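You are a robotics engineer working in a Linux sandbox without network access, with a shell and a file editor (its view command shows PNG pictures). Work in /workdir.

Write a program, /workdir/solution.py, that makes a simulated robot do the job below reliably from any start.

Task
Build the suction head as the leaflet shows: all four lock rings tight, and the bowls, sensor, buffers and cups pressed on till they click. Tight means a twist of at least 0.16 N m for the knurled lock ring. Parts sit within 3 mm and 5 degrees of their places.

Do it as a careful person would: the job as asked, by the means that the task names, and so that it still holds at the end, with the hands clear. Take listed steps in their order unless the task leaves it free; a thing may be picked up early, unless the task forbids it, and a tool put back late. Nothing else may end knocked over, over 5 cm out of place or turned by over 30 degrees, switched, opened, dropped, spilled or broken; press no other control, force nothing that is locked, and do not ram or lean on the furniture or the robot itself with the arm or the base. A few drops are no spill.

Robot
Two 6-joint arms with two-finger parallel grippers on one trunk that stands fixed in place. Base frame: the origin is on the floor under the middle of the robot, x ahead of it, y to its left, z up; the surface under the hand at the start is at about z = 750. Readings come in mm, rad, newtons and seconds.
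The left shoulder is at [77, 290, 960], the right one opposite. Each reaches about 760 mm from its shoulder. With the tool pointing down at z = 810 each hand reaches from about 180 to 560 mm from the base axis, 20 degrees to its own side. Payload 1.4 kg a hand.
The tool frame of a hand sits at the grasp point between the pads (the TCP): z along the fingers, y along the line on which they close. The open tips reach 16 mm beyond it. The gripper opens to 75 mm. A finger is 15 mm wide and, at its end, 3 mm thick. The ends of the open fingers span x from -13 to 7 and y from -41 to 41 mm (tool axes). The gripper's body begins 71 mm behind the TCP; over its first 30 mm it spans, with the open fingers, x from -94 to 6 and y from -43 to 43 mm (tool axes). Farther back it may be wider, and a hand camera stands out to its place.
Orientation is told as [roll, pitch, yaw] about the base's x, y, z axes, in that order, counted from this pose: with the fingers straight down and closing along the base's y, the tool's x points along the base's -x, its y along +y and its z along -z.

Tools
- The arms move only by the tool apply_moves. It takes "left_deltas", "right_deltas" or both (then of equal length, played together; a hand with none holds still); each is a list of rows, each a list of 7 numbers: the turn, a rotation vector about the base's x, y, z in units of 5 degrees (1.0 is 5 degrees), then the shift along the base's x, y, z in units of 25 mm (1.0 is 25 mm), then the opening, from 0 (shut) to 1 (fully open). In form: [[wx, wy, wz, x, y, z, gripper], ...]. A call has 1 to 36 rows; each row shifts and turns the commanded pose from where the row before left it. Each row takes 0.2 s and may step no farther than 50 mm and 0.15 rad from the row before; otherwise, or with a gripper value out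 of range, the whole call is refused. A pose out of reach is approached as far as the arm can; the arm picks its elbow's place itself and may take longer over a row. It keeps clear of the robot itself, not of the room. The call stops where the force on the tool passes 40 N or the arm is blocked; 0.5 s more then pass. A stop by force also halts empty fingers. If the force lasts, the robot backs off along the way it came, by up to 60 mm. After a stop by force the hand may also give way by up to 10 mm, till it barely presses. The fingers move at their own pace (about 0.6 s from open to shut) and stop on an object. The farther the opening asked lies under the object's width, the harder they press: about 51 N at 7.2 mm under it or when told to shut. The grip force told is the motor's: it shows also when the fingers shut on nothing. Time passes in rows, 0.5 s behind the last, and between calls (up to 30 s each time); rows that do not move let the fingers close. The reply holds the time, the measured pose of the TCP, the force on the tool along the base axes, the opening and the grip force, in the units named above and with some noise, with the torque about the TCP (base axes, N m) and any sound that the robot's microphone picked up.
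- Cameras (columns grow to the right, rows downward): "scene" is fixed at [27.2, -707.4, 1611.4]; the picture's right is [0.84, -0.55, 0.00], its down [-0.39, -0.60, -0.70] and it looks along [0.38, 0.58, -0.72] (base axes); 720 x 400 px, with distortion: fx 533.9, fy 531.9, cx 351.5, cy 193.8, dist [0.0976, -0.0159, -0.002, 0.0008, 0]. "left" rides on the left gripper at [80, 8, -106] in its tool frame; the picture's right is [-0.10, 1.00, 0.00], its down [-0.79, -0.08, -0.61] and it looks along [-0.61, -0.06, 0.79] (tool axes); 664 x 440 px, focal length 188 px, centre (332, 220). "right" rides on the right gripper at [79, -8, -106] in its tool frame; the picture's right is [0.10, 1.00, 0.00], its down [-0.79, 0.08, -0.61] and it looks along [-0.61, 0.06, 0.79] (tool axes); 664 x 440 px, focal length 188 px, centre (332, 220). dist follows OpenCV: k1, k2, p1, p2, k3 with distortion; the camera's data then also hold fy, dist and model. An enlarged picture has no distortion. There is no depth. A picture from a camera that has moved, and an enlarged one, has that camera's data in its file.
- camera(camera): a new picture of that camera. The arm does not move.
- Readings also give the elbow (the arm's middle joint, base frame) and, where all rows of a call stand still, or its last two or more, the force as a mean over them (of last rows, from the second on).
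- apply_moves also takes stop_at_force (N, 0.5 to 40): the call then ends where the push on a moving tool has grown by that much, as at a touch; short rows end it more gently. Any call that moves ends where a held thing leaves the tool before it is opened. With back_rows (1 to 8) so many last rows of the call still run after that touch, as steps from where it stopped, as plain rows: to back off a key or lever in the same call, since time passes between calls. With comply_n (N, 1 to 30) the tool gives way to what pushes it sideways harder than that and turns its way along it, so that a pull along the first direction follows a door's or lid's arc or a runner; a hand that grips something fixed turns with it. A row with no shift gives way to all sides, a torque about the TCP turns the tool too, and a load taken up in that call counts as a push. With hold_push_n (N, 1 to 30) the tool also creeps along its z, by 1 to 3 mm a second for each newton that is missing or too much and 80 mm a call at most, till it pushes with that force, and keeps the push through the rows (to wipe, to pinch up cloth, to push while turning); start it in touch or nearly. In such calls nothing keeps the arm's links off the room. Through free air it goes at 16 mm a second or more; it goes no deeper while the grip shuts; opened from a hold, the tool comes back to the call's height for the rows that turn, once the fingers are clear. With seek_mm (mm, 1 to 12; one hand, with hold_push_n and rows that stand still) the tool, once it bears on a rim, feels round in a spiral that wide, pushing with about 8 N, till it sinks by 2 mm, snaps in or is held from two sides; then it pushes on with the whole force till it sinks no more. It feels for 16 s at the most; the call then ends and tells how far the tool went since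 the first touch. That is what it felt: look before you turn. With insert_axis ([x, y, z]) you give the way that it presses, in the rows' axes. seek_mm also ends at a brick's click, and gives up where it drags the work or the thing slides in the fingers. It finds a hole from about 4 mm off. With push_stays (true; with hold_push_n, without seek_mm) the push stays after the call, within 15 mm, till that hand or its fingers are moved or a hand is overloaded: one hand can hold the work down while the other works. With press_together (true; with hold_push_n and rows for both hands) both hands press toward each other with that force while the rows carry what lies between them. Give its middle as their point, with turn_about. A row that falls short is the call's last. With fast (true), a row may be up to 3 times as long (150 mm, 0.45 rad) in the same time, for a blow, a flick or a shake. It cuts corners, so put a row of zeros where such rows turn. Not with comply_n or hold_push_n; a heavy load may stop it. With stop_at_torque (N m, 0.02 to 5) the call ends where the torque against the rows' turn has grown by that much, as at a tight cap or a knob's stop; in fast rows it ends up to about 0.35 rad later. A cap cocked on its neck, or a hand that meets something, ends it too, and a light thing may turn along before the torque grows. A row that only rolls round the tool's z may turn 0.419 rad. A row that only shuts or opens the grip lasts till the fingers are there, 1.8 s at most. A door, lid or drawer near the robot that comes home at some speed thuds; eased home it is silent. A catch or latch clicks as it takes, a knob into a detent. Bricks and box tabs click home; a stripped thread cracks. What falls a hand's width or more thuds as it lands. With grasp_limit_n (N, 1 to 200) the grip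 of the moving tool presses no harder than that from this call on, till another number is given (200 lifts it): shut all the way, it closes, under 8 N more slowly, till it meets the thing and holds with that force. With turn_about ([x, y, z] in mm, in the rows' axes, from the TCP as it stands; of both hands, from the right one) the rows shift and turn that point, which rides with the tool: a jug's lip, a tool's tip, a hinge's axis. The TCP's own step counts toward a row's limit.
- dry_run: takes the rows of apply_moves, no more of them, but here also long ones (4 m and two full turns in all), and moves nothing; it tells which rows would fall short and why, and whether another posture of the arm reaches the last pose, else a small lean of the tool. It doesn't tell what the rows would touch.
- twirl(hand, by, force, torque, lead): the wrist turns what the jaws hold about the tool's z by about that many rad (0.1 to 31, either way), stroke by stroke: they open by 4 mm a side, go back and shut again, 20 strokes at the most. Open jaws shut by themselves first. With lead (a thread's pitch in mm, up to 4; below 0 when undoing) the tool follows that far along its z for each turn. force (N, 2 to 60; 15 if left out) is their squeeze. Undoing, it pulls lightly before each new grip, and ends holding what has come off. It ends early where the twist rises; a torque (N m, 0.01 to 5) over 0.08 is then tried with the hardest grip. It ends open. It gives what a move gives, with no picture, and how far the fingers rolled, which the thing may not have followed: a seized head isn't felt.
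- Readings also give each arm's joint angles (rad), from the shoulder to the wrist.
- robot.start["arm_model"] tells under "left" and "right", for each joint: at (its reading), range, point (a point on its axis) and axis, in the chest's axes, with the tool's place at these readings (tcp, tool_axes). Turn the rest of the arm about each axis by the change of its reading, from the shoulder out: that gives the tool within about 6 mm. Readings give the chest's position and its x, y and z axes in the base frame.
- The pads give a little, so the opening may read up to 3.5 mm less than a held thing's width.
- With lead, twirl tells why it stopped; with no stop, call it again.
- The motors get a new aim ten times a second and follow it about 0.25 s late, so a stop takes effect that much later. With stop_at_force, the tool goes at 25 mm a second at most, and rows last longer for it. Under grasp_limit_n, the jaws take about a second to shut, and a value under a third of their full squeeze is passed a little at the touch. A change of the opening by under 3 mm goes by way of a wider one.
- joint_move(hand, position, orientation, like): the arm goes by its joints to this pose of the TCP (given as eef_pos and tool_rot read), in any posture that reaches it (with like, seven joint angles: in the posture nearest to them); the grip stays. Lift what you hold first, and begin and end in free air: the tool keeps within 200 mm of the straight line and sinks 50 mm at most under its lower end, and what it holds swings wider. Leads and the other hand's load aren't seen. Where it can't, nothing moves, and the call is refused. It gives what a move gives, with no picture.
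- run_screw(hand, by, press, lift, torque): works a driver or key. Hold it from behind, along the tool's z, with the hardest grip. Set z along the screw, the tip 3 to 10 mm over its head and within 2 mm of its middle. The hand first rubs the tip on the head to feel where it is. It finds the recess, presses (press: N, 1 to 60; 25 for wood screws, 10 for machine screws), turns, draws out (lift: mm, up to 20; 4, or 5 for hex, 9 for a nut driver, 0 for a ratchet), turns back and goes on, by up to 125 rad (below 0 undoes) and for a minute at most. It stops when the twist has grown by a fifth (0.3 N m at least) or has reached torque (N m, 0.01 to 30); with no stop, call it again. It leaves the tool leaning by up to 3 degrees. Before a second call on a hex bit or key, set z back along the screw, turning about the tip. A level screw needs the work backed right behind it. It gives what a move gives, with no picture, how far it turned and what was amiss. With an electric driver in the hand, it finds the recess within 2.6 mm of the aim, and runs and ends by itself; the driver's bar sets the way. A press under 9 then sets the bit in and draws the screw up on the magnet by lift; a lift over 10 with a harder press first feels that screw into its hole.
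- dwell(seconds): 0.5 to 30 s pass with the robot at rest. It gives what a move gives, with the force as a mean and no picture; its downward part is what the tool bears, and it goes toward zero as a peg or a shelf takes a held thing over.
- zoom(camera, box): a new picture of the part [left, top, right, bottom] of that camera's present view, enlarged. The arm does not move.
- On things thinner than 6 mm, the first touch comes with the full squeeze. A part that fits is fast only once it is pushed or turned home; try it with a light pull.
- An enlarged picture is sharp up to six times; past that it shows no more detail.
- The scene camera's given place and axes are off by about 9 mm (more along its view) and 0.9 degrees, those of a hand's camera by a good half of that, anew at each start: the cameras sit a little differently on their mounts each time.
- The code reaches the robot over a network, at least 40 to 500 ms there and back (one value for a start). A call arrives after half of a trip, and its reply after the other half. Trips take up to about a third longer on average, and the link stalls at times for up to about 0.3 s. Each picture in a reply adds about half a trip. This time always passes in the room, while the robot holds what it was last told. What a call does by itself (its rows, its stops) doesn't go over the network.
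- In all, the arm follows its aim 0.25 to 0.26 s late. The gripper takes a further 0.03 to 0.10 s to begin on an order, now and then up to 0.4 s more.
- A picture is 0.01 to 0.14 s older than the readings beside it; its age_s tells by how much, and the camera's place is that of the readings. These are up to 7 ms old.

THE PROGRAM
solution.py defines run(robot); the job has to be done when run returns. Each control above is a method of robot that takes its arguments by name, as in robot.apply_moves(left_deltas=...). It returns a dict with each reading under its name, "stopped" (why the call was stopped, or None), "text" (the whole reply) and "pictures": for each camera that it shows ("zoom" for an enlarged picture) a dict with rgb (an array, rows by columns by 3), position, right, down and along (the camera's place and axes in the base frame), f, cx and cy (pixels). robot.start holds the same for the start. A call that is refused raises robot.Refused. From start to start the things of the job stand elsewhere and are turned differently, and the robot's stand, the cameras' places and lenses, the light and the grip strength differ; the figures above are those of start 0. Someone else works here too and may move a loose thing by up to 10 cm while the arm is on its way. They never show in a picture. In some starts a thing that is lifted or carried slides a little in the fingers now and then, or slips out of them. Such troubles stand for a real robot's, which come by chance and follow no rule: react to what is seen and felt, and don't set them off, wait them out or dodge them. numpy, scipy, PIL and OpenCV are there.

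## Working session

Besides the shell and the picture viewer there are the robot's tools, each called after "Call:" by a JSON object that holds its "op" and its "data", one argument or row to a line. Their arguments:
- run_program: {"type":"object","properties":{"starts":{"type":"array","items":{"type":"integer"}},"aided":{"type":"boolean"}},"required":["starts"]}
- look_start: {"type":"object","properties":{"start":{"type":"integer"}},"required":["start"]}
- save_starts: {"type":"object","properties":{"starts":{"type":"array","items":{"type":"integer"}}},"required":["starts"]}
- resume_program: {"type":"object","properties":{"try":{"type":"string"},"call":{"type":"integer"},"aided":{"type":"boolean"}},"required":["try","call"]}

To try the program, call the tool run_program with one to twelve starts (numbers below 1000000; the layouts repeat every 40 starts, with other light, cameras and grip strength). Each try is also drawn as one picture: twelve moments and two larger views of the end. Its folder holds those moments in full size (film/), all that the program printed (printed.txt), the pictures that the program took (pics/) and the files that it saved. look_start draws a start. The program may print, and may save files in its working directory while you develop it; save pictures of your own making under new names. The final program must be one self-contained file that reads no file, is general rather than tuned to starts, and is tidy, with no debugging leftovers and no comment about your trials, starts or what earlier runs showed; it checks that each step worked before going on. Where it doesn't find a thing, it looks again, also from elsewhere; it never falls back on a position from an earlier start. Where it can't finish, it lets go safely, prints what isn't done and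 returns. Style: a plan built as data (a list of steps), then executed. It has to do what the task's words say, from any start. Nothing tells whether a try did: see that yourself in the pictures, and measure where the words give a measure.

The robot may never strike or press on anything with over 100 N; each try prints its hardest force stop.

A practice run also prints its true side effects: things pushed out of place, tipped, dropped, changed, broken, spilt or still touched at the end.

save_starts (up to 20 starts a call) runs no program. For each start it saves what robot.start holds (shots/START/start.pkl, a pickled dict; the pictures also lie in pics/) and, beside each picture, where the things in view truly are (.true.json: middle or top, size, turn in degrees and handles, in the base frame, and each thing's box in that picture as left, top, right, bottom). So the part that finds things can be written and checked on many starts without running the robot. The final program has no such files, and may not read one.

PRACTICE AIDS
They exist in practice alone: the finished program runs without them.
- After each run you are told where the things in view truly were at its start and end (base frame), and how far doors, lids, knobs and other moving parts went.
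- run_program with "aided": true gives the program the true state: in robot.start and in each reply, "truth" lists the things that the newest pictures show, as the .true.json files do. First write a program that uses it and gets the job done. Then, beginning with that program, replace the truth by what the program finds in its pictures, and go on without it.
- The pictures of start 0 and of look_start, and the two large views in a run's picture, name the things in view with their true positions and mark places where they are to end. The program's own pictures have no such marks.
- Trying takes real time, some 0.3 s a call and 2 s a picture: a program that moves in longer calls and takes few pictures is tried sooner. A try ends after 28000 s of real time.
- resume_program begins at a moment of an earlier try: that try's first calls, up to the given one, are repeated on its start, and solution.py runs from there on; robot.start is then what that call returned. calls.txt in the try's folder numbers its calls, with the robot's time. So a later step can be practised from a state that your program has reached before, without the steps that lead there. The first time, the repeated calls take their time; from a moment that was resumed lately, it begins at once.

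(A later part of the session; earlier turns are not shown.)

```bash
cd /workdir; cat src/f_arm.py src/g_bench.py
```

```text
class Arm:
    """One arm, moved in the mat's frame with its joints' friction made up for."""

    FULL_OPENING = 75.0
    FRICTION = np.array([0.0055, 0.013, 0.013, 0.008, 0.006, 0.006])
    DEAD_BAND = np.array([0.0015, 0.001, 0.001, 0.0015, 0.0025, 0.003])

    def __init__(self, robot, hand, mat):
        self.robot, self.hand = robot, hand
        self.side = 1 if hand == "left" else -1
        self.chain = Chain(robot.start, hand)
        self.reading = self.chain.zero
        self.sides, self.snapped = np.zeros(6), False
        self.take(robot.start)
        self.command = self.chain.forward(self.reading)[0]
        shot = robot.start["pictures"][hand]
        self.lens = {"f": shot["f"], "middle": np.array([shot["cx"], shot["cy"]]),
                     "size": np.array(shot["rgb"].shape[1::-1])}
        self.calibration = Calibration(self.chain, inverse(self.command) @ camera_pose(shot), inverse(mat))
        self.opening = self.FULL_OPENING
        self.lead = np.array([-self.FRICTION, self.FRICTION])
        self.held = self.hold = None

    # ---- readings

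    def take(self, reply):
        """Keep the readings of a reply."""
        rotation = Rotation.from_euler("xyz", reply[self.hand + "_tool_rot"]).as_matrix() @ TOOL_DOWN
        joints = self.chain.solve(pose_of(rotation, reply[self.hand + "_eef_pos"]))
        told = np.array(reply[self.hand + "_joint angles"])[Chain.JOINTS]
        joints = joints if np.abs(joints - told).max() < 0.03 else told
        self.sides = np.clip(self.sides + (joints - self.reading) / 0.003, -1, 1)
        self.reading = joints
        self.width = reply[self.hand + "_gripper_width"]
        self.snapped |= "snap" in reply["text"]
        self.reply = reply
        return reply

    @property
    def pose(self):
        return self.calibration.tool(self.reading, self.sides)

    @property
    def load(self):
        """Where the held part's foot is."""
        return carry(self.pose, self.hold[:3, 3])

    @property
    def holding(self):
        return bool(self.held) and abs(self.width - GRIPS[self.held.kind][0] + 1.5) < 4

    @property
    def foot(self):
        return carry(self.calibration.base, self.chain.points[0])

    # ---- where it can go

    def ease(self, joints):
        """How far the joints are from their limits and from a straight elbow; below 0 out of reach."""
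        room = np.minimum(joints - self.chain.limits[:, 0], self.chain.limits[:, 1] - joints).min(-1)
        return np.nan_to_num(np.minimum(room - 0.04, joints[..., 2] - self.chain.straight - 0.25), nan=-1)

    def clearance(self, joints, solids, opening=None, enough=30.0):
        """The gap that the arm, its hand and its load leave to the solids in each of these postures."""
        tool, points, _ = self.chain.forward(joints + self.calibration.state[Calibration.OFFSET])
        base = self.calibration.base
        balls = hand_balls(round(opening or max(self.opening, self.width)))
        if self.held and opening is None:
            balls = np.r_[balls, np.pad(carry(self.hold, self.held.shape.hull), ((0, 0), (0, 1)))]
        links = [points[:, 3] + share * (points[:, 2] - points[:, 3]) for share in (0, 0.25, 0.5, 1)]
        links = carry(base, np.stack(links + [points[:, 4]], 1))
        centres = np.concatenate([carry(base @ tool, balls[:, :3]), links], 1)
        solids = solids + [Solid.box(ROBOT_DECK, base)]
        return clearance(solids, centres, np.r_[balls[:, 3], [52] * 5], enough)

    def raised(self, joints, height):
        """A posture with the tool this high, drawn in toward the foot as far as that needs."""
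        pose = self.calibration.rough_tool(joints)
        inward = unit((self.foot - pose[:3, 3]) * [1, 1, 0])
        shifts = max(height - self.calibration.tool(joints, self.sides)[2, 3], 0) * Z + np.arange(0, 200, 10)[:, None] * inward
        options = self.calibration.rough_joints(shifted(pose, shifts))
        return options[np.argmax(self.ease(options) > 0)] if (self.ease(options) > 0).any() else joints

    def sampled(self, waypoints, spacing):
        """Postures along straight runs of the joints, about this far apart at the hand."""
        path = [waypoints[0]]
        for start, end in zip(waypoints, waypoints[1:]):
            poses = self.chain.forward(np.linspace(start, end, 6))[0]
            length = sum(max(np.linalg.norm(step[:3]), 300 * np.linalg.norm(step[3:]))
                         for step in map(step_between, poses, poses[1:]))
            path += list(np.linspace(start, end, int(length / spacing) + 2)[1:]) if length > 0.5 else []

    def route(self, goal, solids):
        """Waypoints to a posture that keep clear of the solids."""
        start = self.reading
        gaps = self.clearance(np.array([start, goal]), solids)
        best = (-np.inf, None)
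        for height in (None, 70, 110, 150, 190, 240):
            waypoints = [start, goal]
            if height:
                waypoints[1:1] = self.raised(start, height), self.raised(goal, height)
            path = self.sampled(waypoints, 10)
            along = np.arange(len(path)) * 2.0
            wanted = np.minimum(np.minimum(gaps[0] - 3 + along, gaps[1] - 3 + along[::-1]), 24)
            spare = (self.clearance(path, solids) - wanted).min()
            if spare >= 0:
                return waypoints
            if spare > best[0]:
                best = (spare, waypoints)
        if best[0] < -14:
            raise Trouble("no free way for the arm")
        return best[1]

    # ---- moving

    def send(self, commands, **options):
        """Play rows through these commanded joint angles."""
        rows, last, stretch = [], self.command, 3 if options.get("fast") else 1
        for pose in self.chain.forward(np.array(commands))[0]:
            step = step_between(last, pose)
            count = int(max(np.linalg.norm(step[:3]) / 48, np.linalg.norm(step[3:]) / 0.145) / stretch) + 1
            row = [*step[3:] / count / (5 * DEG), *step[:3] / count / 25, self.opening / self.FULL_OPENING]
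            rows += [[float(value) for value in row]] * count
            last = pose
        for first in range(0, len(rows), 36):
            self.take(self.robot.apply_moves(**{self.hand + "_deltas": rows[first:first + 36]}, **options))
            if self.reply["stopped"]:
                self.command = self.chain.forward(self.reading)[0]
                return self.reply
        self.command = last
        return self.reply

    def follow(self, path, learn=False, **options):
        """Go through joint readings, each joint led by as much as its friction holds it back.
        With learn, the path ends in free air and tells how far that is."""
        commands, at, way, run = [], self.reading, np.zeros(6), np.zeros(6)
        for joints in path:
            going = np.abs(joints - at) > self.DEAD_BAND
            run = np.where(going, joints - at + run * (np.sign(joints - at) == way), run)
            way, at = np.sign(run), np.where(going, joints, at)
            commands.append(at + np.where(way > 0, self.lead[1], np.where(way < 0, self.lead[0], self.lead.mean(0))))
        stopped = self.send(commands, **options)["stopped"]
        if stopped and "torque grew" not in stopped:
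            raise Trouble("the arm was " + stopped, self.pose[:3, 3])
        clear = np.abs(run) > 0.006
        self.sides = np.where(clear, way, self.sides)
        if learn:
            short = np.clip(at - self.reading, -0.008, 0.008) * clear
            self.lead += short * np.where(np.array([[-1], [1]]) == way, 0.35, 0.2)
        return stopped

    def travel(self, goal, solids):
        """Go to a posture through free air."""
        path = self.sampled(self.route(goal, solids), 4)
        last = len(path) - 1
        marks, at = [], 0
        while at < last:
            at += max(1, min(10, 3 + at, (last - at + 1) // 2))
            marks.append(at)
        self.follow(path[marks] if marks else [goal], learn=len(marks) > 2)

    def land(self, pose, start, point, within=0.7, tries=4):
        """Bring the tool to a pose from this offset, till a point of it is exact across that way.

        Slow corrections would only stick and slip, so each try is a new brisk approach in
        which every joint moves.  Gives how far the point is off across the way.
        """
        way = unit(start)
        for attempt in range(tries):
            goal = self.calibration.joints(pose, self.sides)
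            back = self.calibration.joints(shifted(pose, start), self.sides) - goal
            back = np.where(back < 0, -1, 1) * np.maximum(np.abs(back), 0.011)
            goal = self.calibration.joints(pose, -np.sign(back))
            self.follow([goal + back, goal + back, goal + back / 2, goal, goal], learn=True)
            miss = carry(self.pose, point) - carry(pose, point)
            print('  land', miss)  # DEV
            miss = np.linalg.norm(miss - way * (miss @ way))
            if miss < within * (1 + 0.25 * attempt):
                break
        return miss

    def slide(self, shift, step=6.0, **options):
        """Shift the tool along a straight line from where it is."""
        count = int(np.linalg.norm(shift) / step) + 1
        poses = shifted(self.pose, np.linspace(0, 1, count + 1)[:, None] * shift)
        path = self.calibration.rough_joints(poses)
        if np.isnan(path).any():
            raise Trouble("a place is out of reach")
        self.follow(path[1:] - path[0] + self.reading, **options)

    def descend(self, height):
        """Lower the tool straight to a height."""
        self.slide((height - self.pose[2, 3]) * Z)
        if self.pose[2, 3] > height + 1.5:
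            self.slide((height - self.pose[2, 3]) * Z)

    def rise(self, height):
        """Lift the hand till its fingertips and what they hold are at this height."""
        points = np.r_[finger_corners(self.width, 1), finger_corners(self.width, -1)]
        points = np.r_[points, carry(self.hold, self.held.shape.hull)] if self.held else points
        lift = height - carry(self.pose, points)[:, 2].min()
        if lift > 2:
            heights = self.pose[2, 3] + np.linspace(0, lift, int(lift / 20) + 2)
            path = np.array([self.raised(self.reading, z) for z in heights])
            self.follow(path[1:])

    def grip(self, opening, **options):
        """Move the fingers alone."""
        self.opening = float(np.clip(opening, 0, self.FULL_OPENING))
        rows = [[0, 0, 0, 0, 0, 0, self.opening / self.FULL_OPENING]]
        return self.take(self.robot.apply_moves(**{self.hand + "_deltas": rows}, **options))

    def push(self, force):
        """Press straight down for a while, and ease off again."""
        rows = [[0, 0, 0, 0, 0, 0, self.opening / self.FULL_OPENING]] * 14
        self.take(self.robot.apply_moves(**{self.hand + "_deltas": rows}, hold_push_n=force,
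                                         insert_axis=(-self.calibration.base[2, :3]).tolist()))
        print('  pushed', force, self.load, self.snapped, self.reply[self.hand + '_force'], self.reply['stopped'])  # DEV
        self.grip(self.opening)
        self.relax()
        print('  eased', self.load, self.reply[self.hand + '_force'])  # DEV

    def relax(self):
        """Command the arm to where it is, so that it presses on nothing."""
        self.command = self.chain.forward(self.reading)[0]
        angles = Rotation.from_matrix(self.command[:3, :3] @ TOOL_DOWN).as_euler("xyz")
        self.take(self.robot.joint_move(hand=self.hand, position=self.command[:3, 3].tolist(),
                                        orientation=angles.tolist(), like=list(self.reply[self.hand + "_joint angles"])))

    # ---- looking

    def postures_to_see(self, eye, target):
        """Postures that put the camera at the eye with the target in its free view, the easiest first."""
        mount = self.calibration.mount
        sight = frame_along(unit(target - eye)) @ turn(np.arange(24)[:, None] * 15 * DEG * Z)
        rotations = sight @ turn(12 * DEG * Y)
        joints = self.calibration.rough_joints(pose_of(rotations, eye - rotations @ mount[:3, 3]))
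        joints = joints[self.ease(joints) > 0]
        return joints[np.argsort(np.abs(joints[:, 5]) + np.abs(joints[:, 4] - np.pi / 2))]

    def picture(self, points=None, margin=0.0):
        """A view of these points, enlarged as far as they allow; the whole view without points."""
        if points is None:
            shot = self.robot.camera(camera=self.hand)["pictures"][self.hand]
        else:
            local = carry(inverse(self.pose @ self.calibration.mount), np.reshape(points, (-1, 3)))
            depth = np.maximum(local[:, 2:], 20)
            pixels = self.lens["middle"] + self.lens["f"] * local[:, :2] / depth
            room = self.lens["f"] * margin / depth
            size = self.lens["size"]
            low, high = np.clip((pixels - room).min(0), 0, size), np.clip((pixels + room).max(0), 0, size)
            half = size / 2 * np.clip(((high - low) / size).max(), 1 / 6, 0.99)
            middle = np.clip((low + high) / 2, half + 0.01, size - half - 0.01)
            box = [float(value) for value in (*(middle - half), *(middle + half))]
            shot = self.robot.zoom(camera=self.hand, box=box)["pictures"]["zoom"]
        return View(shot, self.pose @ self.calibration.mount)

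    def hide_hand(self, view, depth=-100):
        """Leave the hand out of a view's fits, as far as its fingers lie before this depth along the tool's x."""
        for side in (-1, 1):
            view.hide(np.maximum(finger_corners(self.width, side), [depth, -100, -100]), 3, self.calibration.mount)
        view.hide(HAND_CORNERS, 3, self.calibration.mount)

    def find_fingers(self):
        tips = [(x, y, z) for x, z in ((7, 19), (7, -35)) for y in (-48, 48)]
        return self.calibration.find_fingers(self.picture(carry(self.pose, tips), 9), self.width)


# ---------------------------------------------------------------- the bench

class Bench:
    """Both arms, and what is known of the room."""

    STATIONS = [(x, y) for y, xs in ((75, (-160, 20)), (240, (20, -160)), (405, (-160, 20))) for x in xs]

    def __init__(self, robot):
        mat = find_mat(robot.start["pictures"].values())
        self.arms = [Arm(robot, hand, mat) for hand in ("left", "right")]
        self.leaflet = leaflet_solid()
        self.parts, self.refuted = [], []
        self.working = None
        for arm in self.arms:
            arm.find_fingers()
            self.look(arm)

    def solids(self, without=None):
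        return fixture_solids() + [self.leaflet] + [part.solid for part in self.parts if part is not without]

    def airspace(self, arm):
        """What a travelling arm keeps clear of: also all the room that a loose part may stand in."""
        return self.solids(arm.held) + [Solid.box([[*AREA[0], TABLE_Z], [*AREA[1], 48]])]

    def park(self, arm):
        swing = turn(arm.side * 70 * DEG * Z)
        place = arm.chain.points[0] * [1, 1, 0] + swing @ [240, 0, 1000]
        arm.travel(arm.chain.solve(pose_of(swing @ TOOL_DOWN, place)), self.airspace(arm))

    def travel(self, arm, goal):
        """Move an arm through the air, with the other one out of its way."""
        if self.working is not arm:
            self.park(self.arms[arm is self.arms[0]])
            self.working = arm
        arm.travel(goal, self.airspace(arm))

    # ---- looking

    def look(self, arm, points=None, margin=0.0):
        """A picture whose pose is fitted to the fixture, if that shows in it."""
        view = arm.picture(points, margin)
        arm.hide_hand(view)
        view.bare = view.hidden.copy()
        if arm.held:
            arm.held.pose = arm.pose @ arm.hold
        for part in self.parts:
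            part.hide_in([view])
        view.located = arm.calibration.locate(view, arm.reading, arm.sides)
        view.uncover(view.bare)
        dev_view(arm, view)  # DEV
        return view

    def viewpoint(self, arm, target, distance, leans=(15, 25, 35, 45, 55, 65), swings=(0, 25, -25)):
        """A posture from which the arm's camera sees a target, or None.
        The leans are from the vertical, the swings from the way to the arm's foot."""
        toward = np.arctan2(*(arm.foot - target)[1::-1])
        for lean in leans:
            for swing in swings:
                eye = target + distance * (np.cos(lean * DEG) * Z + np.sin(lean * DEG) * level(toward + swing * DEG))
                options = arm.postures_to_see(eye, target)[:6]
                if len(options) and not crosses_box(carry(inverse(arm.calibration.base), target),
                                                    carry(inverse(arm.calibration.base), eye), ROBOT_DECK):
                    options = options[arm.clearance(options, self.airspace(arm)) > 12]
                    if len(options):
                        return options[0]
        return None

    def aim(self, target, distances, arm=None, **ways):
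        """Point a camera at a target: this arm's if it can, else the nearest arm's that can.
        Gives that arm, or None."""
        arms = sorted(self.arms, key=lambda each: np.linalg.norm(each.foot - target)
                      - 120 * (each is self.working) - 1000 * (each is arm))
        for options in (ways, {"leans": range(5, 70, 10), "swings": (0, 30, -30, 60, -60, 90, -90)}):
            for distance in distances:
                for each in arms:
                    found = self.viewpoint(each, target, distance, **options)
                    if found is not None:
                        self.travel(each, found)
                        return each
        return None

    def overviews(self, sights, **ways):
        """Whole and enlarged views of the ground around places; sights pairs each with an arm and a swing."""
        wholes, tiles = [], []
        for target, arm, swing in sights:
            arm = self.aim(target, (270, 350, 450), arm, swings=swing + np.array([0, 25, -25]), **ways)
            if arm:
                wholes.append(self.look(arm))
                across = wholes[-1].pose[:3, 0] * 200, wholes[-1].pose[:3, 1] * 125
                tiles.append(self.look(arm, [target + side * way for side in (-1, 1) for way in across]))
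        return wholes, tiles

    def survey(self, swing=0, margin=0):
        """Look over the whole bench for the leaflet and the parts."""
        wholes, tiles = self.overviews([(np.array([x, y * arm.side, 0.0]) * (1 + margin / 400), arm, swing)
                                        for arm in self.arms for x, y in self.STATIONS])
        if not self.parts:
            self.leaflet = leaflet_solid(wholes)
        self.take_stock(tiles, AREA + [[0, -margin], [margin, margin]], 0)

    def look_around(self, place):
        """See anew what lies around a place."""
        centre = np.clip(place * [1, 1, 0], [*AREA[0] + 40, 0], [*AREA[1] - 40, 0])
        tiles = self.overviews([(centre, None, swing) for swing in (70, 0, -70)], leans=(30, 20, 40, 50))[1]
        self.take_stock(tiles, np.maximum(centre[:2] + [[-156], [156]], [AREA[0, 0], -np.inf]), 1)

    def take_stock(self, views, area, strays):
        """Forget the loose parts that the views show to be gone, and find those that are missing,
        and so many more of each kind, which may have come from elsewhere."""
        for part in self.loose():
            seen = views_of(views, part.middle)
            if len(seen) > 1 and (area[0] < part.middle[:2]).all() and (part.middle[:2] < area[1]).all():
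                self.unmask(part, seen)
                if part.shape.search(seen, part.pose, (0.7, 0), rounds=2)[1] < SURE:
                    self.parts.remove(part)
                for view in seen:
                    view.uncover(view.bare)
        wanted = {kind: max(count - sum(part.kind == kind for part in self.parts), 0) + strays * bool(self.loose(kind))
                  for kind, count in COUNTS.items()}
        found = find_parts(views, wanted, self.parts, self.refuted, self.leaflet, area)
        for part in found: print('  found', part.kind, part.middle, part.axis, part.plain)  # DEV
        self.parts += found

    def loose(self, kind=None):
        return [part for part in self.parts if not part.fitted and kind in (None, part.kind)]

    def unmask(self, part, views):
        """Hide in the views all that stands in front of a part, and nothing else."""
        for view in views:
            view.uncover(view.bare)
            depth = np.linalg.norm(part.middle - view.eye)
            for other in self.parts:
                if other is not part and np.linalg.norm(other.middle - view.eye) < depth and not (
                        other.fitted and np.hypot(*(other.middle - part.middle)[:2]) < 5):
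                    other.hide_in([view])

    def confirm(self, part, view):
        """Refine a loose part's pose by a close view.  Tells if it is still there."""
        self.unmask(part, [view])
        shape, tilt = part.shape, 0.015 * (part.axis[2] < 0.999) + 1e-4
        near, score = shape.search([view], part.pose, (1.3, 0), rounds=3)
        pose, share = shape.fit([view], near, np.diag([0.9, 0.9, 0.4, tilt, tilt, tilt]) ** 2, part.pose)
        print('  confirm', part.kind, round(score, 2), round(share, 2), pose[:3, 3], 'moved', pose[:3, 3] - part.pose[:3, 3])  # DEV
        dev_part([view], shape, pose, 'confirm')  # DEV
        part.plain = score > SURE and np.linalg.norm(pose[:3, 3] - part.pose[:3, 3]) < 4
        if part.plain:
            part.pose = pose if tilt > 0.01 else pose_of(place=pose[:3, 3])
        return part.plain

    def inspect(self, part):
        """Look at a loose part from two sides to see how it lies."""
        views, arm, shape = [], None, part.shape
        for side in (1, -1):
            swings = side * np.array([50, 70, 30, 100, 130, 10])
            arm = self.aim(part.middle, (180, 240, 330, 450), arm, leans=(35, 25, 45, 15, 55), swings=swings)
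            if not arm:
                raise Trouble(f"no camera can be pointed at the {part.kind}")
            self.look(arm)
            views.append(self.look(arm, part.middle, 48))
        self.unmask(part, views)
        pose, score = shape.search(views, shape.placed(part.middle, Z), (5.0, 0), True)
        rough = sorted((best_guess(views, shape, part.middle, band, 9) for band in np.array_split(all_axes(240), 8)),
                       key=lambda guess: -guess[1])
        leaning, better = max((shape.search(views, guess, (1.8, 7 * DEG), True, 6) for guess, _ in rough[:3]),
                              key=lambda guess: guess[1])
        print('  inspect', part.kind, round(score, 2), round(better, 2), leaning[:3, 2])  # DEV
        tilt = 1e-4
        if better > score + 0.06 and (leaning[2, 2] < 0.98 or not on_open_mat(part.middle)):
            pose, score, tilt = leaning, better, 0.05
        pose = shape.fit(views, pose, np.diag([3, 3, 0.4 + 12 * tilt, tilt, tilt, tilt]) ** 2)[0]
        dev_part(views, shape, pose, 'inspect')  # DEV
        if score < SURE:
            self.parts.remove(part)
            self.refuted.append(part)
            raise Trouble(f"the {part.kind} is gone from its place", part.middle)
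        part.pose, part.plain = pose if tilt > 0.01 else pose_of(place=pose[:3, 3]), True

    def height_of(self, arm, part):
        """How high over the plate an upright part's foot is seen at its site; None if it is not seen there."""
        view, shape = self.look(arm, part.hull, 22), part.shape
        self.unmask(part, [view])
        centres = part.middle + np.array([(x, y, z) for x in (-0.6, 0, 0.6) for y in (-0.6, 0, 0.6)
                                          for z in np.arange(-9, 14, 0.5)])
        scores = shape.score([view], centres[None], Z[None])[0]
        pose, share = shape.fit([view], shape.placed(centres[np.argmax(scores)], Z),
                                np.diag([0.3, 0.3, 5, 0.002, 0.002, 0.002]) ** 2, part.pose)
        print('  height', part.kind, round(scores.max(), 2), round(share, 2), pose[:3, 3] - PLATE_Z * Z)  # DEV
        dev_part([view], shape, pose, 'height')  # DEV
        return pose[2, 3] - PLATE_Z if scores.max() > 0.4 else None
```

```bash
cd /workdir; cat src/h_grasp.py src/i_hands.py
```

```text
# ---------------------------------------------------------------- planning grips

GRIPS = {"spring": (14.5, (16, 13, 20)), "ring": (26, (10, 12)), "filter": (20, (14, 18)), "bowl": (33, (24, 18)),
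         "sensor": (18, (42, 32, 50)), "buffer": (18, (36, 28, 44)), "cup": (40, (33, 35))}
PADS = np.array([(0, 0, 10), (3, 0, 13), (-3, 0, 13)])


def hold_at(tilt, height, pad=PADS[0]):
    """A part's pose in the tool frame when its axis crosses this point of the pads at this height,
    with the hand tilted from that axis toward its camera's side."""
    rotation = turn(-tilt * DEG * Y) @ TOOL_DOWN
    return inverse(pose_of(rotation, height * Z - rotation @ pad))


@cache
def holds_of(kind):
    """All the ways to hold a part, and what each of them costs."""
    ways = [(hold_at(tilt, height, pad), abs(tilt - 10) / 50 + 0.3 * rank + 0.8 * (order > 0))
            for tilt in range(-170, 181, 10)
            for rank, height in enumerate(GRIPS[kind][1]) for order, pad in enumerate(PADS)]
    return tuple(np.array(column) for column in zip(*ways))


def posture_costs(arm, tools, rise, opening, solids, slack=0.0):
    """What it costs the arm to have its tool at each of these poses and to lift it by rise.
    With a slack of 1, the margins that a plan keeps are used up."""
    costs = np.full(tools.shape[:-2], np.inf)
    low, high = (arm.calibration.rough_joints(shifted(tools, lift * Z)) for lift in (4, rise))
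    ease = np.minimum(arm.ease(low), arm.ease(high))
    able = (ease > 0.03 - 0.08 * slack) & (tools[..., 2, 2] < -0.25 + 0.1 * slack)
    if able.any():
        near = [solid for solid in solids if solid.distance(tools[able][:1, :3, 3])[0] < 330]
        gaps = arm.clearance(low[able], near, opening, 14.0)
        free = gaps > 5.5 - 3.5 * slack
        gaps[free] = np.minimum(gaps[free], arm.clearance(high[able][free], [], opening, 14.0))
        costs[able] = np.where(gaps > 5.5 - 3.5 * slack, 4 * ramp(gaps, 12, 2) + 2.3 * ramp(ease[able], 0.35, -0.05)
                               + 0.2 * np.abs(low[able][:, 5]), np.inf)
    return costs


def spun(pose, count):
    """A part's pose in so many clockwise turns about its axis."""
    turns = turn(np.arange(count)[:, None] * -2 * np.pi / count * Z)
    return pose_of(frame_toward(pose[:3, 2], Z + 1e-3 * X) @ turns, pose[:3, 3])


class Stop:
    """A pose at which a part may be taken or left, with each arm's best tool pose for each hold."""

    def __init__(self, bench, part, pose, rise=60, room=7, slack=0.0):
        self.pose, self.rise, self.opening = pose, rise, GRIPS[part.kind][0] + 2 * room
        tools = spun(pose, 24) @ inverse(holds_of(part.kind)[0])[:, None]
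        costs = np.array([posture_costs(arm, tools, rise, self.opening, bench.solids(part), slack)
                          for arm in bench.arms])
        self.costs, self.tools = costs.min(2), tools[np.arange(len(tools)), costs.argmin(2)]


@dataclass
class Move:
    """One carry of a part by one arm."""
    cost: float
    arm: Arm
    hold: np.ndarray
    start: Stop
    tool: np.ndarray
    end: Stop


def best_move(bench, kind, starts, end):
    holds, costs = holds_of(kind)
    totals = np.array([start.costs + end.costs + costs for start in starts])
    totals += np.array([[0.4 * (arm is not bench.working)] for arm in bench.arms])
    first, arm, hold = np.unravel_index(np.argmin(totals), totals.shape)
    return Move(totals.min(), bench.arms[arm], holds[hold], starts[first], starts[first].tools[arm, hold], end)


def free_spots(bench, part, toward):
    """Places on the open mat with room around them, those on the way to a point first."""
    spots = np.array([(x, y, 0) for x in range(-170, 61, 38) for y in range(-370, 371, 37)], float)
    room = clearance(bench.solids(part)[2:], (spots + 8 * Z)[:, None], [0], 60.0)
    spots = spots[(room > part.shape.radius + 20) & [on_open_mat(spot, part.shape.radius + 14) for spot in spots]]
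    detours = np.linalg.norm(spots - part.middle, axis=1) ** 2 + np.linalg.norm(spots - toward, axis=1) ** 2
    kept = []
    for spot in spots[np.argsort(detours)]:
        if all(np.linalg.norm(spot - other) > 60 for other in kept):
            kept.append(spot)
    return kept


def plan_move(bench, part, goal):
    """The next carry that brings a part toward the goal: there at once, or by way of
    a spot on the mat where it is stood up or, if it cannot be, laid down another way."""
    shape = part.shape
    poses = [part.pose]
    if part.kind in ("spring", "filter") and part.axis[2] < 0.9:
        poses.append(shape.placed(part.middle, -part.axis))
    starts = [Stop(bench, part, pose) for pose in poses]
    if min(start.costs.min() for start in starts) == np.inf:
        starts = [Stop(bench, part, pose, 40, 4.5, 1.0) for pose in poses]
    direct = best_move(bench, part.kind, starts, goal)
    if direct.cost < np.inf:
        return direct
    onward, routes = [(goal, 0)], []
    for spot in free_spots(bench, part, goal.pose[:3, 3]):
        stand = Stop(bench, part, pose_of(place=spot), room=5)
        rest, first = (best_move(bench, part.kind, *ends) for ends in (([stand], goal), (starts, stand)))
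        onward.append((stand, rest.cost + 5))
        routes += [(first.cost + rest.cost, first)] if first.cost + rest.cost < np.inf else []
        if len(routes) >= 4:
            break
    for spot in [] if routes else free_spots(bench, part, part.middle)[:8]:
        axes = np.cos(shape.lying) * Z + np.sin(shape.lying) * level(np.arange(8) * np.pi / 4)
        for centre, axis in zip(shape.resting(np.tile(spot, (8, 1, 1)), axes)[:, 0], axes):
            bed = Stop(bench, part, shape.placed(centre, axis), room=5)
            first = best_move(bench, part.kind, starts, bed)
            rest = min(best_move(bench, part.kind, [bed], stop).cost + further for stop, further in onward)
            routes += [(first.cost + rest, first)] if first.cost + rest < np.inf else []
        if len(routes) >= 4:
            break
    if not routes:
        raise Trouble(f"no way to grip the {part.kind}", part.middle)
    return min(routes, key=lambda route: route[0])[1]


# ---------------------------------------------------------------- handling

def moved_with(tool, before, after):
    """A tool pose that keeps its place on a part whose foot and axis have changed."""
    across = np.cross(before[:3, 2], after[:3, 2])
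    rotation = turn(unit(across) * angle_between(before[:3, 2], after[:3, 2]))
    return pose_of(rotation @ tool[:3, :3], after[:3, 3] + rotation @ (tool[:3, 3] - before[:3, 3]))


def hover_over(bench, part, goal):
    """Plan a loose part's next carry toward the goal, and go over it with the hand that is to take it."""
    for _ in range(3):
        if not part.plain:
            bench.inspect(part)
        move = plan_move(bench, part, goal)
        arm, part.pose = move.arm, move.start.pose
        print('pick', part.kind, part.middle, part.axis, arm.hand, 'tilt %.0f cost %.1f' % (np.degrees(np.arctan2(-move.hold[0, 2], -move.hold[2, 2])), move.cost), 'direct' if move.end is goal else move.end.pose[:3, 2:].T.ravel())  # DEV
        arm.opening = move.start.opening
        bench.travel(arm, arm.raised(arm.calibration.joints(move.tool), max(move.tool[2, 3] + 45, 85)))
        bench.look(arm)
        if bench.confirm(part, bench.look(arm, part.middle, 45)):
            return move
    raise Trouble(f"the {part.kind} is not seen at one place", part.middle)


def pick(bench, part, move):
    """Get the fingers around a part, grip it and lift it."""
    arm = move.arm
    for attempt in range(3):
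        tool = moved_with(move.tool, move.start.pose, part.pose)
        above = part.hull[:, 2].max() + 4 - carry(tool, finger_corners(arm.opening, 1))[:, 2].min()
        if not attempt:
            arm.follow([arm.calibration.joints(shifted(tool, (above + 14) * Z))])
        arm.land(shifted(tool, above * Z), 10 * Z, PADS[0], 1.3, 3)
        arm.descend(tool[2, 3])
        if not bench.confirm(part, bench.look(arm, part.middle, 36)):
            raise Trouble(f"the {part.kind} is not between the fingers")
        miss = carry(inverse(arm.pose), carry(moved_with(move.tool, move.start.pose, part.pose), PADS[0])) - PADS[0]
        print('  at part', miss)  # DEV
        if (np.abs(miss) < np.array([3.0, 2.3, 3.0]) + 0.7 * attempt).all():
            break
        arm.slide((above + 10) * Z)
    else:
        raise Trouble(f"the fingers do not get around the {part.kind}", part.middle)
    hold = inverse(arm.pose) @ part.pose
    arm.grip(0)
    arm.held, arm.hold = part, pose_of(frame_along(unit(hold[:3, 2] * [1, 0, 1])), hold[:3, 3] * [1, 0, 1])
    part.plain = False
    if not arm.holding:
        arm.held = None
        raise Trouble(f"the fingers did not shut on the {part.kind}")
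    arm.slide(25 * Z)
    arm.rise(60)
    check_hold(arm, bench.look(arm, carry(arm.pose @ arm.hold, part.shape.hull), 14))


def check_hold(arm, view):
    """Measure anew how the held part sits in the fingers."""
    part, shape = arm.held, arm.held.shape
    if not arm.holding:
        raise Trouble(f"the {part.kind} has slipped from the fingers")
    tool = view.pose @ inverse(arm.calibration.mount)
    expected = tool @ arm.hold
    view.uncover(0 * view.bare)
    arm.hide_hand(view, 0)
    frame = np.kron(np.eye(2), frame_toward(expected[:3, 2], tool[:3, 1]))
    spread = frame @ np.diag([0.4, 0.5, 1.5, 0.025, 0.012, 0.012]) ** 2 @ frame.T
    part.pose, share = shape.fit([view], expected, spread)
    score = part.score([view])
    slid, better = shape.slipped(view, expected, tool)
    if better > score + 0.1:
        part.pose, share = shape.fit([view], slid, spread)
    print('  hold' + ' SLID' * int(better > score + 0.1), round(score, 2), round(better, 2), round(share, 2), 'w %.1f' % arm.width, frame.T @ np.r_[part.pose[:3, 3] - expected[:3, 3], np.cross(expected[:3, 2], part.axis) * 57])  # DEV
    dev_part([view], shape, part.pose, 'hold')  # DEV
    arm.hold = inverse(tool) @ part.pose


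def carry_over(bench, arm, pose, rise, height):
    """Carry the held part to this height over a pose.  Gives that pose, turned as suits the arm."""
    part, poses = arm.held, spun(pose, 48)
    costs = posture_costs(arm, poses @ inverse(arm.hold), rise, GRIPS[part.kind][0] + 8, bench.solids(part), 1.0)
    if costs.min() == np.inf:
        raise Trouble(f"the {part.kind} cannot be brought to its place as it is held")
    pose = poses[np.argmin(costs)]
    bench.travel(arm, arm.calibration.joints(shifted(pose, height * Z) @ inverse(arm.hold)))
    bench.look(arm)
    return pose


def poise(bench, arm, pose, within):
    """Hold the part at a pose in free air, as exactly as that across the way down."""
    for attempt in range(4):
        held = carry(arm.pose @ arm.hold, arm.held.shape.hull)
        check_hold(arm, bench.look(arm, np.r_[held, [pose[:3, 3], [*pose[:2, 3], PLATE_Z]]], 22))
        miss = arm.load - pose[:3, 3]
        print('  over', miss, (arm.pose @ arm.hold)[:2, 2] * 57)  # DEV
        if attempt and np.hypot(*miss[:2]) < within * (0.7 + 0.3 * attempt):
            return
        arm.land(moved_with(arm.pose, arm.pose @ arm.hold, pose), 9 * Z, arm.hold[:3, 3], 0.8 * within)


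def lower(arm, foot):
    """Lower the held part in short stages till its foot is at a point, or it is held up or pushed aside."""
    while arm.load[2] > foot[2] + 1.5:
        before, stage = arm.load[2], min(arm.load[2] - foot[2], 14)
        arm.slide(-stage * Z)
        print('  lower', arm.load - PLATE_Z * Z, arm.reply[arm.hand + '_force'], arm.snapped)  # DEV
        if before - arm.load[2] < 0.55 * stage or np.hypot(*(arm.load - foot)[:2]) > 4.5:
            return


def let_go(arm):
    """Open the fingers a little and lift them clear of the part."""
    part, arm.held = arm.held, None
    part.pose = arm.pose @ arm.hold
    arm.grip(arm.width + 10)
    tips = carry(arm.pose, finger_corners(arm.width, 1))[:, 2].min()
    arm.slide((part.hull[:, 2].max() + 5 - tips) * Z, 8.0)
    return part


def lay_down(bench, arm, pose):
    """Leave the held part on the mat."""
    pose = carry_over(bench, arm, pose, 40, 30)
    poise(bench, arm, shifted(pose, 8 * Z), 4.0)
    lower(arm, pose[:3, 3] - 2 * Z)
    let_go(arm)
    arm.rise(60)


def put_aside(bench, arm):
    """Leave the held part on a free spot of the mat, standing if it is held so that it can."""
    part, shape = arm.held, arm.held.shape
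    axes = np.r_[[Z], np.cos(shape.lying) * Z + np.sin(shape.lying) * level(np.arange(8) * np.pi / 4), [-Z]]
    spots = free_spots(bench, part, arm.load)
    for axis in axes:
        for spot in spots:
            pose = shape.placed(shape.resting(spot[None, None], axis[None])[0, 0], axis)
            tools = spun(pose, 48) @ inverse(arm.hold)
            if posture_costs(arm, tools, 40, arm.width + 10, bench.solids(part), 0.7).min() < np.inf:
                return lay_down(bench, arm, pose)
    raise Trouble(f"no spot to put the {part.kind} down")


def sweep_around(bench, ring):
    """The arm and the tool poses that make the longest clockwise stroke around a ring on its stem."""
    options = []
    for arm in bench.arms:
        for tilt in range(0, 51, 10):
            tools = spun(ring.pose, 48) @ inverse(hold_at(tilt, 10))
            able = np.tile(posture_costs(arm, shifted(tools, -10 * Z), 40, 36, bench.solids(ring)) < 4.5, 2)
            for first in np.flatnonzero(able[:48] & ~able[47:95]):
                count = np.argmin(able[first:])
                worth = min(count, 28) - tilt / 5 + 2 * (arm is bench.working)
                options += [(worth, arm, tools[(first + np.arange(count)) % 48])] if count > 6 else []
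    if not options:
        raise Trouble("no hand can turn a ring")
    return max(options, key=lambda option: option[0])[1:]


def stroke(arm, tools, brisk):
    """Grip a ring, turn it along the tool poses, let it go and turn back.
    Gives how far the hand turned and whether the twist stopped it."""
    arm.grip(0)
    if abs(arm.width - GRIPS["ring"][0] + 1.5) > 3:
        raise Trouble("the fingers did not shut on the ring")
    path = [arm.calibration.joints(tool) for tool in shifted(tools, -2 * Z)]
    stopped = arm.follow(path[:0:-3 if brisk else -1][::-1], stop_at_torque=TWIST, fast=brisk)
    reached = np.argmax(np.einsum("nij,ij->n", tools[:, :3, :3], arm.pose[:3, :3]))
    print('  stroke', brisk, reached * 7.5, 'w', arm.width, carry(arm.pose, PADS[0]) - carry(tools[reached], PADS[0]), arm.reply[arm.hand + '_force'], arm.reply[arm.hand + '_ft_torque'], arm.reply['t'], 'STOP' if stopped else '')  # DEV
    arm.grip(36)
    arm.follow([arm.calibration.joints(tool) for tool in [*tools[:max(reached, 1):3][::-1], tools[0]]], fast=True)
    return reached * 2 * np.pi / 48, bool(stopped)
```

```bash
cd /workdir; cat src/j_plan.py dev/full.py dev/build.py
```

```text
# ---------------------------------------------------------------- the job

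@dataclass(eq=False)
class Step:
    """What to do with a kind of part at a site.  The heights are those of the part's foot over the plate:
    where it is clear of all that stands there, where it meets the lip that guides it, and where it ends."""
    action: object
    kind: str
    site: tuple
    clear: float
    lip: float
    seat: float

    def __str__(self):
        return f"{self.action.__name__.replace('_', ' ')} the {self.kind} at {self.site}"

    def foot(self, height):
        return np.array([*self.site, PLATE_Z + height])


def choose_part(bench, step):
    """The loose part that suits a step best, and the stop at its site.  Searches if none is known."""
    for swing, margin in ((40, 0), (-40, 60), (0, 140)):
        if not bench.loose(step.kind):
            bench.survey(swing, margin)
    parts = bench.loose(step.kind)
    if not parts:
        bench.refuted.clear()
        raise Trouble(f"no loose {step.kind} is to be seen")
    goal = Stop(bench, parts[0], pose_of(place=step.foot(step.seat)), step.clear - step.seat + 16, 4)

    def cost(part):
        direct = best_move(bench, part.kind, [Stop(bench, part, part.pose)], goal).cost
        return min(direct, 20) + 3 * (not part.plain) + 30 * part.failures + np.linalg.norm(part.middle - goal.pose[:3, 3]) / 200

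    return min(parts, key=cost), goal


def fetch(bench, step):
    """Take up a part so that it can go to its site.  Gives the arm that holds it."""
    part, goal = choose_part(bench, step)
    part.failures += 1
    for _ in range(4):
        move = hover_over(bench, part, goal)
        pick(bench, part, move)
        if move.end is goal:
            return move.arm
        lay_down(bench, move.arm, move.end.pose)
    raise Trouble(f"the {part.kind} does not come to stand as needed")


def enter(bench, arm, step, depth):
    """Lower the held part into its place, at least to this height.  Where it does not go in,
    it is tried nearer to the camera and farther, for that is the way in which a picture tells least."""
    pose = carry_over(bench, arm, pose_of(place=step.foot(step.seat)), step.clear - step.seat + 16,
                      step.clear - step.seat + 16)
    sight = unit((arm.pose @ arm.calibration.mount)[:3, 2] * [1, 1, 0])
    for offset in (0, 0, 1.8, -1.8, 3.6, -3.6):
        poise(bench, arm, pose_of(pose[:3, :3], step.foot(step.clear + 3) + offset * sight), 0.9)
        arm.snapped = False
        lower(arm, step.foot(step.seat - 1))
        if arm.load[2] < PLATE_Z + depth and np.hypot(*(arm.load[:2] - step.site)) < 4.5:
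            return
        print('  NOT IN', offset)  # DEV
        arm.slide((PLATE_Z + step.clear + 10 - arm.load[2]) * Z)
    raise Trouble(f"the {step.kind} does not go into its place")


def leave(bench, arm, step):
    """Let the part go, and see that it sits at its site."""
    part = let_go(arm)
    dropped, part.pose = part.pose, pose_of(place=step.foot(step.seat))
    arm.slide((PLATE_Z + max(step.clear + 8, step.seat + part.shape.length + 14)
               - carry(arm.pose, finger_corners(arm.width, 1))[:, 2].min()) * Z, 12.0)
    height = bench.height_of(arm, part)
    if height is None or abs(height - step.seat) > 3:
        part.pose = dropped
        raise Trouble(f"the {part.kind} does not sit in its place")
    part.fitted = True


def slip_on(bench, step):
    """Set a part over its post."""
    arm = fetch(bench, step)
    enter(bench, arm, step, step.seat + 5)
    leave(bench, arm, step)


def press_on(bench, step):
    """Set a part in its place and press it till it clicks."""
    arm = fetch(bench, step)
    enter(bench, arm, step, step.lip - 3)
    for force in (18, 24, 30):
        if not arm.snapped:
            arm.push(force)
    if not arm.snapped:
        raise Trouble(f"the {step.kind} does not click")
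    leave(bench, arm, step)


def tighten(bench, step):
    """Screw a ring down in strokes, till two strokes in a row end at once by the twist."""
    ring = next(part for part in bench.parts
                if part.fitted and part.kind == step.kind and tuple(part.pose[:2, 3]) == step.site)
    arm, tools = sweep_around(bench, ring)
    print('sweep', arm.hand, len(tools) * 7.5, np.degrees(np.arccos(min(1, -tools[0, 2, 2]))))  # DEV
    arm.opening, top = 36, ring.pose[2, 3]
    bench.travel(arm, arm.calibration.joints(shifted(tools[0], 35 * Z)))
    bench.look(arm)
    arm.land(shifted(tools[0], 16 * Z), 9 * Z, PADS[0], 1.2)
    arm.descend(tools[0][2, 3])
    stops = 0
    for _ in range(int(9 * 48 / (len(tools) - 1))):
        left = ring.pose[2, 3] - PLATE_Z - step.seat
        turned, stopped = stroke(arm, shifted(tools, (ring.pose[2, 3] - top) * Z),
                                 not stops and left > PITCH * (0.6 + len(tools) / 48))
        ring.pose = shifted(ring.pose, -min(PITCH * turned / (2 * np.pi), left) * Z)
        stops = stops * (turned < 0.7) + 1 if stopped else 0
        if stops == 2:
            break
    arm.slide(24 * Z)
    height = bench.height_of(arm, ring)
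    if height is not None:
        ring.pose = pose_of(place=step.foot(max(height, step.seat)))
    if stops < 2 or height is None or height > step.seat + 1.5:
        raise Trouble("the ring is not tight")


PLAN = [
    *(Step(slip_on, "spring", stem, 56, 56, 0) for stem in STEMS),
    *(step for stem in STEMS for step in (Step(slip_on, "ring", stem, 56, 56, 34),
                                          Step(tighten, "ring", stem, 56, 34, 26.5))),
    *(Step(slip_on, "filter", seat, 20, 20, 7) for seat in SEATS),
    *(Step(press_on, "bowl", seat, 31, 7, 0) for seat in SEATS),
    Step(press_on, "sensor", SENSOR_HOLE, 0, 0, -14),
    *(Step(press_on, "buffer", hole, 0, 0, -14) for hole in BUFFER_HOLES),
    *(Step(press_on, "cup", stem, 56, 56, 44) for stem in STEMS),
]


def free_hand(bench):
    """Get the working hand empty and clear of everything.  Gives where a part fell from it, if one did."""
    arm, fell = bench.working, None
    arm.grip(arm.opening)
    arm.relax()
    if arm.held and not arm.holding:
        bench.parts.remove(arm.held)
        fell, arm.held = arm.load, None
    if not arm.held and arm.opening < 1:
        arm.grip(arm.width + 10)
    arm.slide(20 * Z)
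    arm.rise(PLATE_Z + STEM_HEIGHT + 8)
    if arm.held:
        put_aside(bench, arm)
    return fell


def carry_out(robot, bench, step):
    """Do a step, and after a mishap sort things out and do it anew.  Tells if it is done."""
    trouble = None
    for _ in range(9):
        try:
            if trouble:
                fell = free_hand(bench)
                place = getattr(trouble, "place", None) if fell is None else fell
                if place is not None:
                    bench.look_around(place)
            step.action(bench, step)
            return True
        except (Trouble, robot.Refused) as mishap:
            print(f"{step}: {mishap}")
            print('TROUBLE', REC.n)  # DEV
            trouble = mishap
    return False


def finish(robot, bench):
    """Let go of whatever is held, and take both hands away."""
    for tidy in (free_hand, lambda bench: bench.park(bench.working)):
        for _ in range(2):
            try:
                tidy(bench)
                break
            except (Trouble, robot.Refused) as mishap:
                print(f"clearing the hands: {mishap}")


def run(robot):
    bench = Bench(robot)
    bench.survey()
    todo = list(PLAN)
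    while todo and carry_out(robot, bench, todo[0]):
        todo.pop(0)
    finish(robot, bench)
    for step in todo:
        print(f"not done: {step}")

RESUME = None
def main(robot):
    if RESUME:
        bench, first = restore(*RESUME)
        for arm in bench.arms: arm.take(robot.start) if arm.hand + '_eef_pos' in robot.start else 0
    else:
        bench, first = Bench(robot), 0; bench.survey()
    troubles = 0
    for k in range(first, len(PLAN)):
        if k in SKIP: continue
        checkpoint((bench, k), str(k)); print('STEP', k, PLAN[k], 't', bench.working.reply['t'])
        if not carry_out(robot, bench, PLAN[k]):
            finish(robot, bench); return 'FAILED at %d %s' % (k, PLAN[k])
    finish(robot, bench)
    return 'done, troubles %d, not in %d' % tuple(open('dev.txt').read().count(w) for w in ('TROUBLE', 'NOT IN'))
SKIP = ()
"""build.py [tail.py]: join the sources into solution.py; with a tail, a development run"""
import sys,glob,re
src=''.join(open(f).read() for f in sorted(glob.glob('/workdir/src/[a-z]_*.py')))
open('/workdir/dev/lib.py','w').write(src+'\ndef dev_view(*a): pass\ndef dev_part(*a): pass\n')
if len(sys.argv)>1:
    out=src+open('/workdir/dev/devlog.py').read()+open(sys.argv[1]).read()
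else:
    out=''.join(l for l in src.splitlines(True) if not l.rstrip().endswith('# DEV')).rstrip()+'\n'
open('/workdir/solution.py','w').write(out)
```

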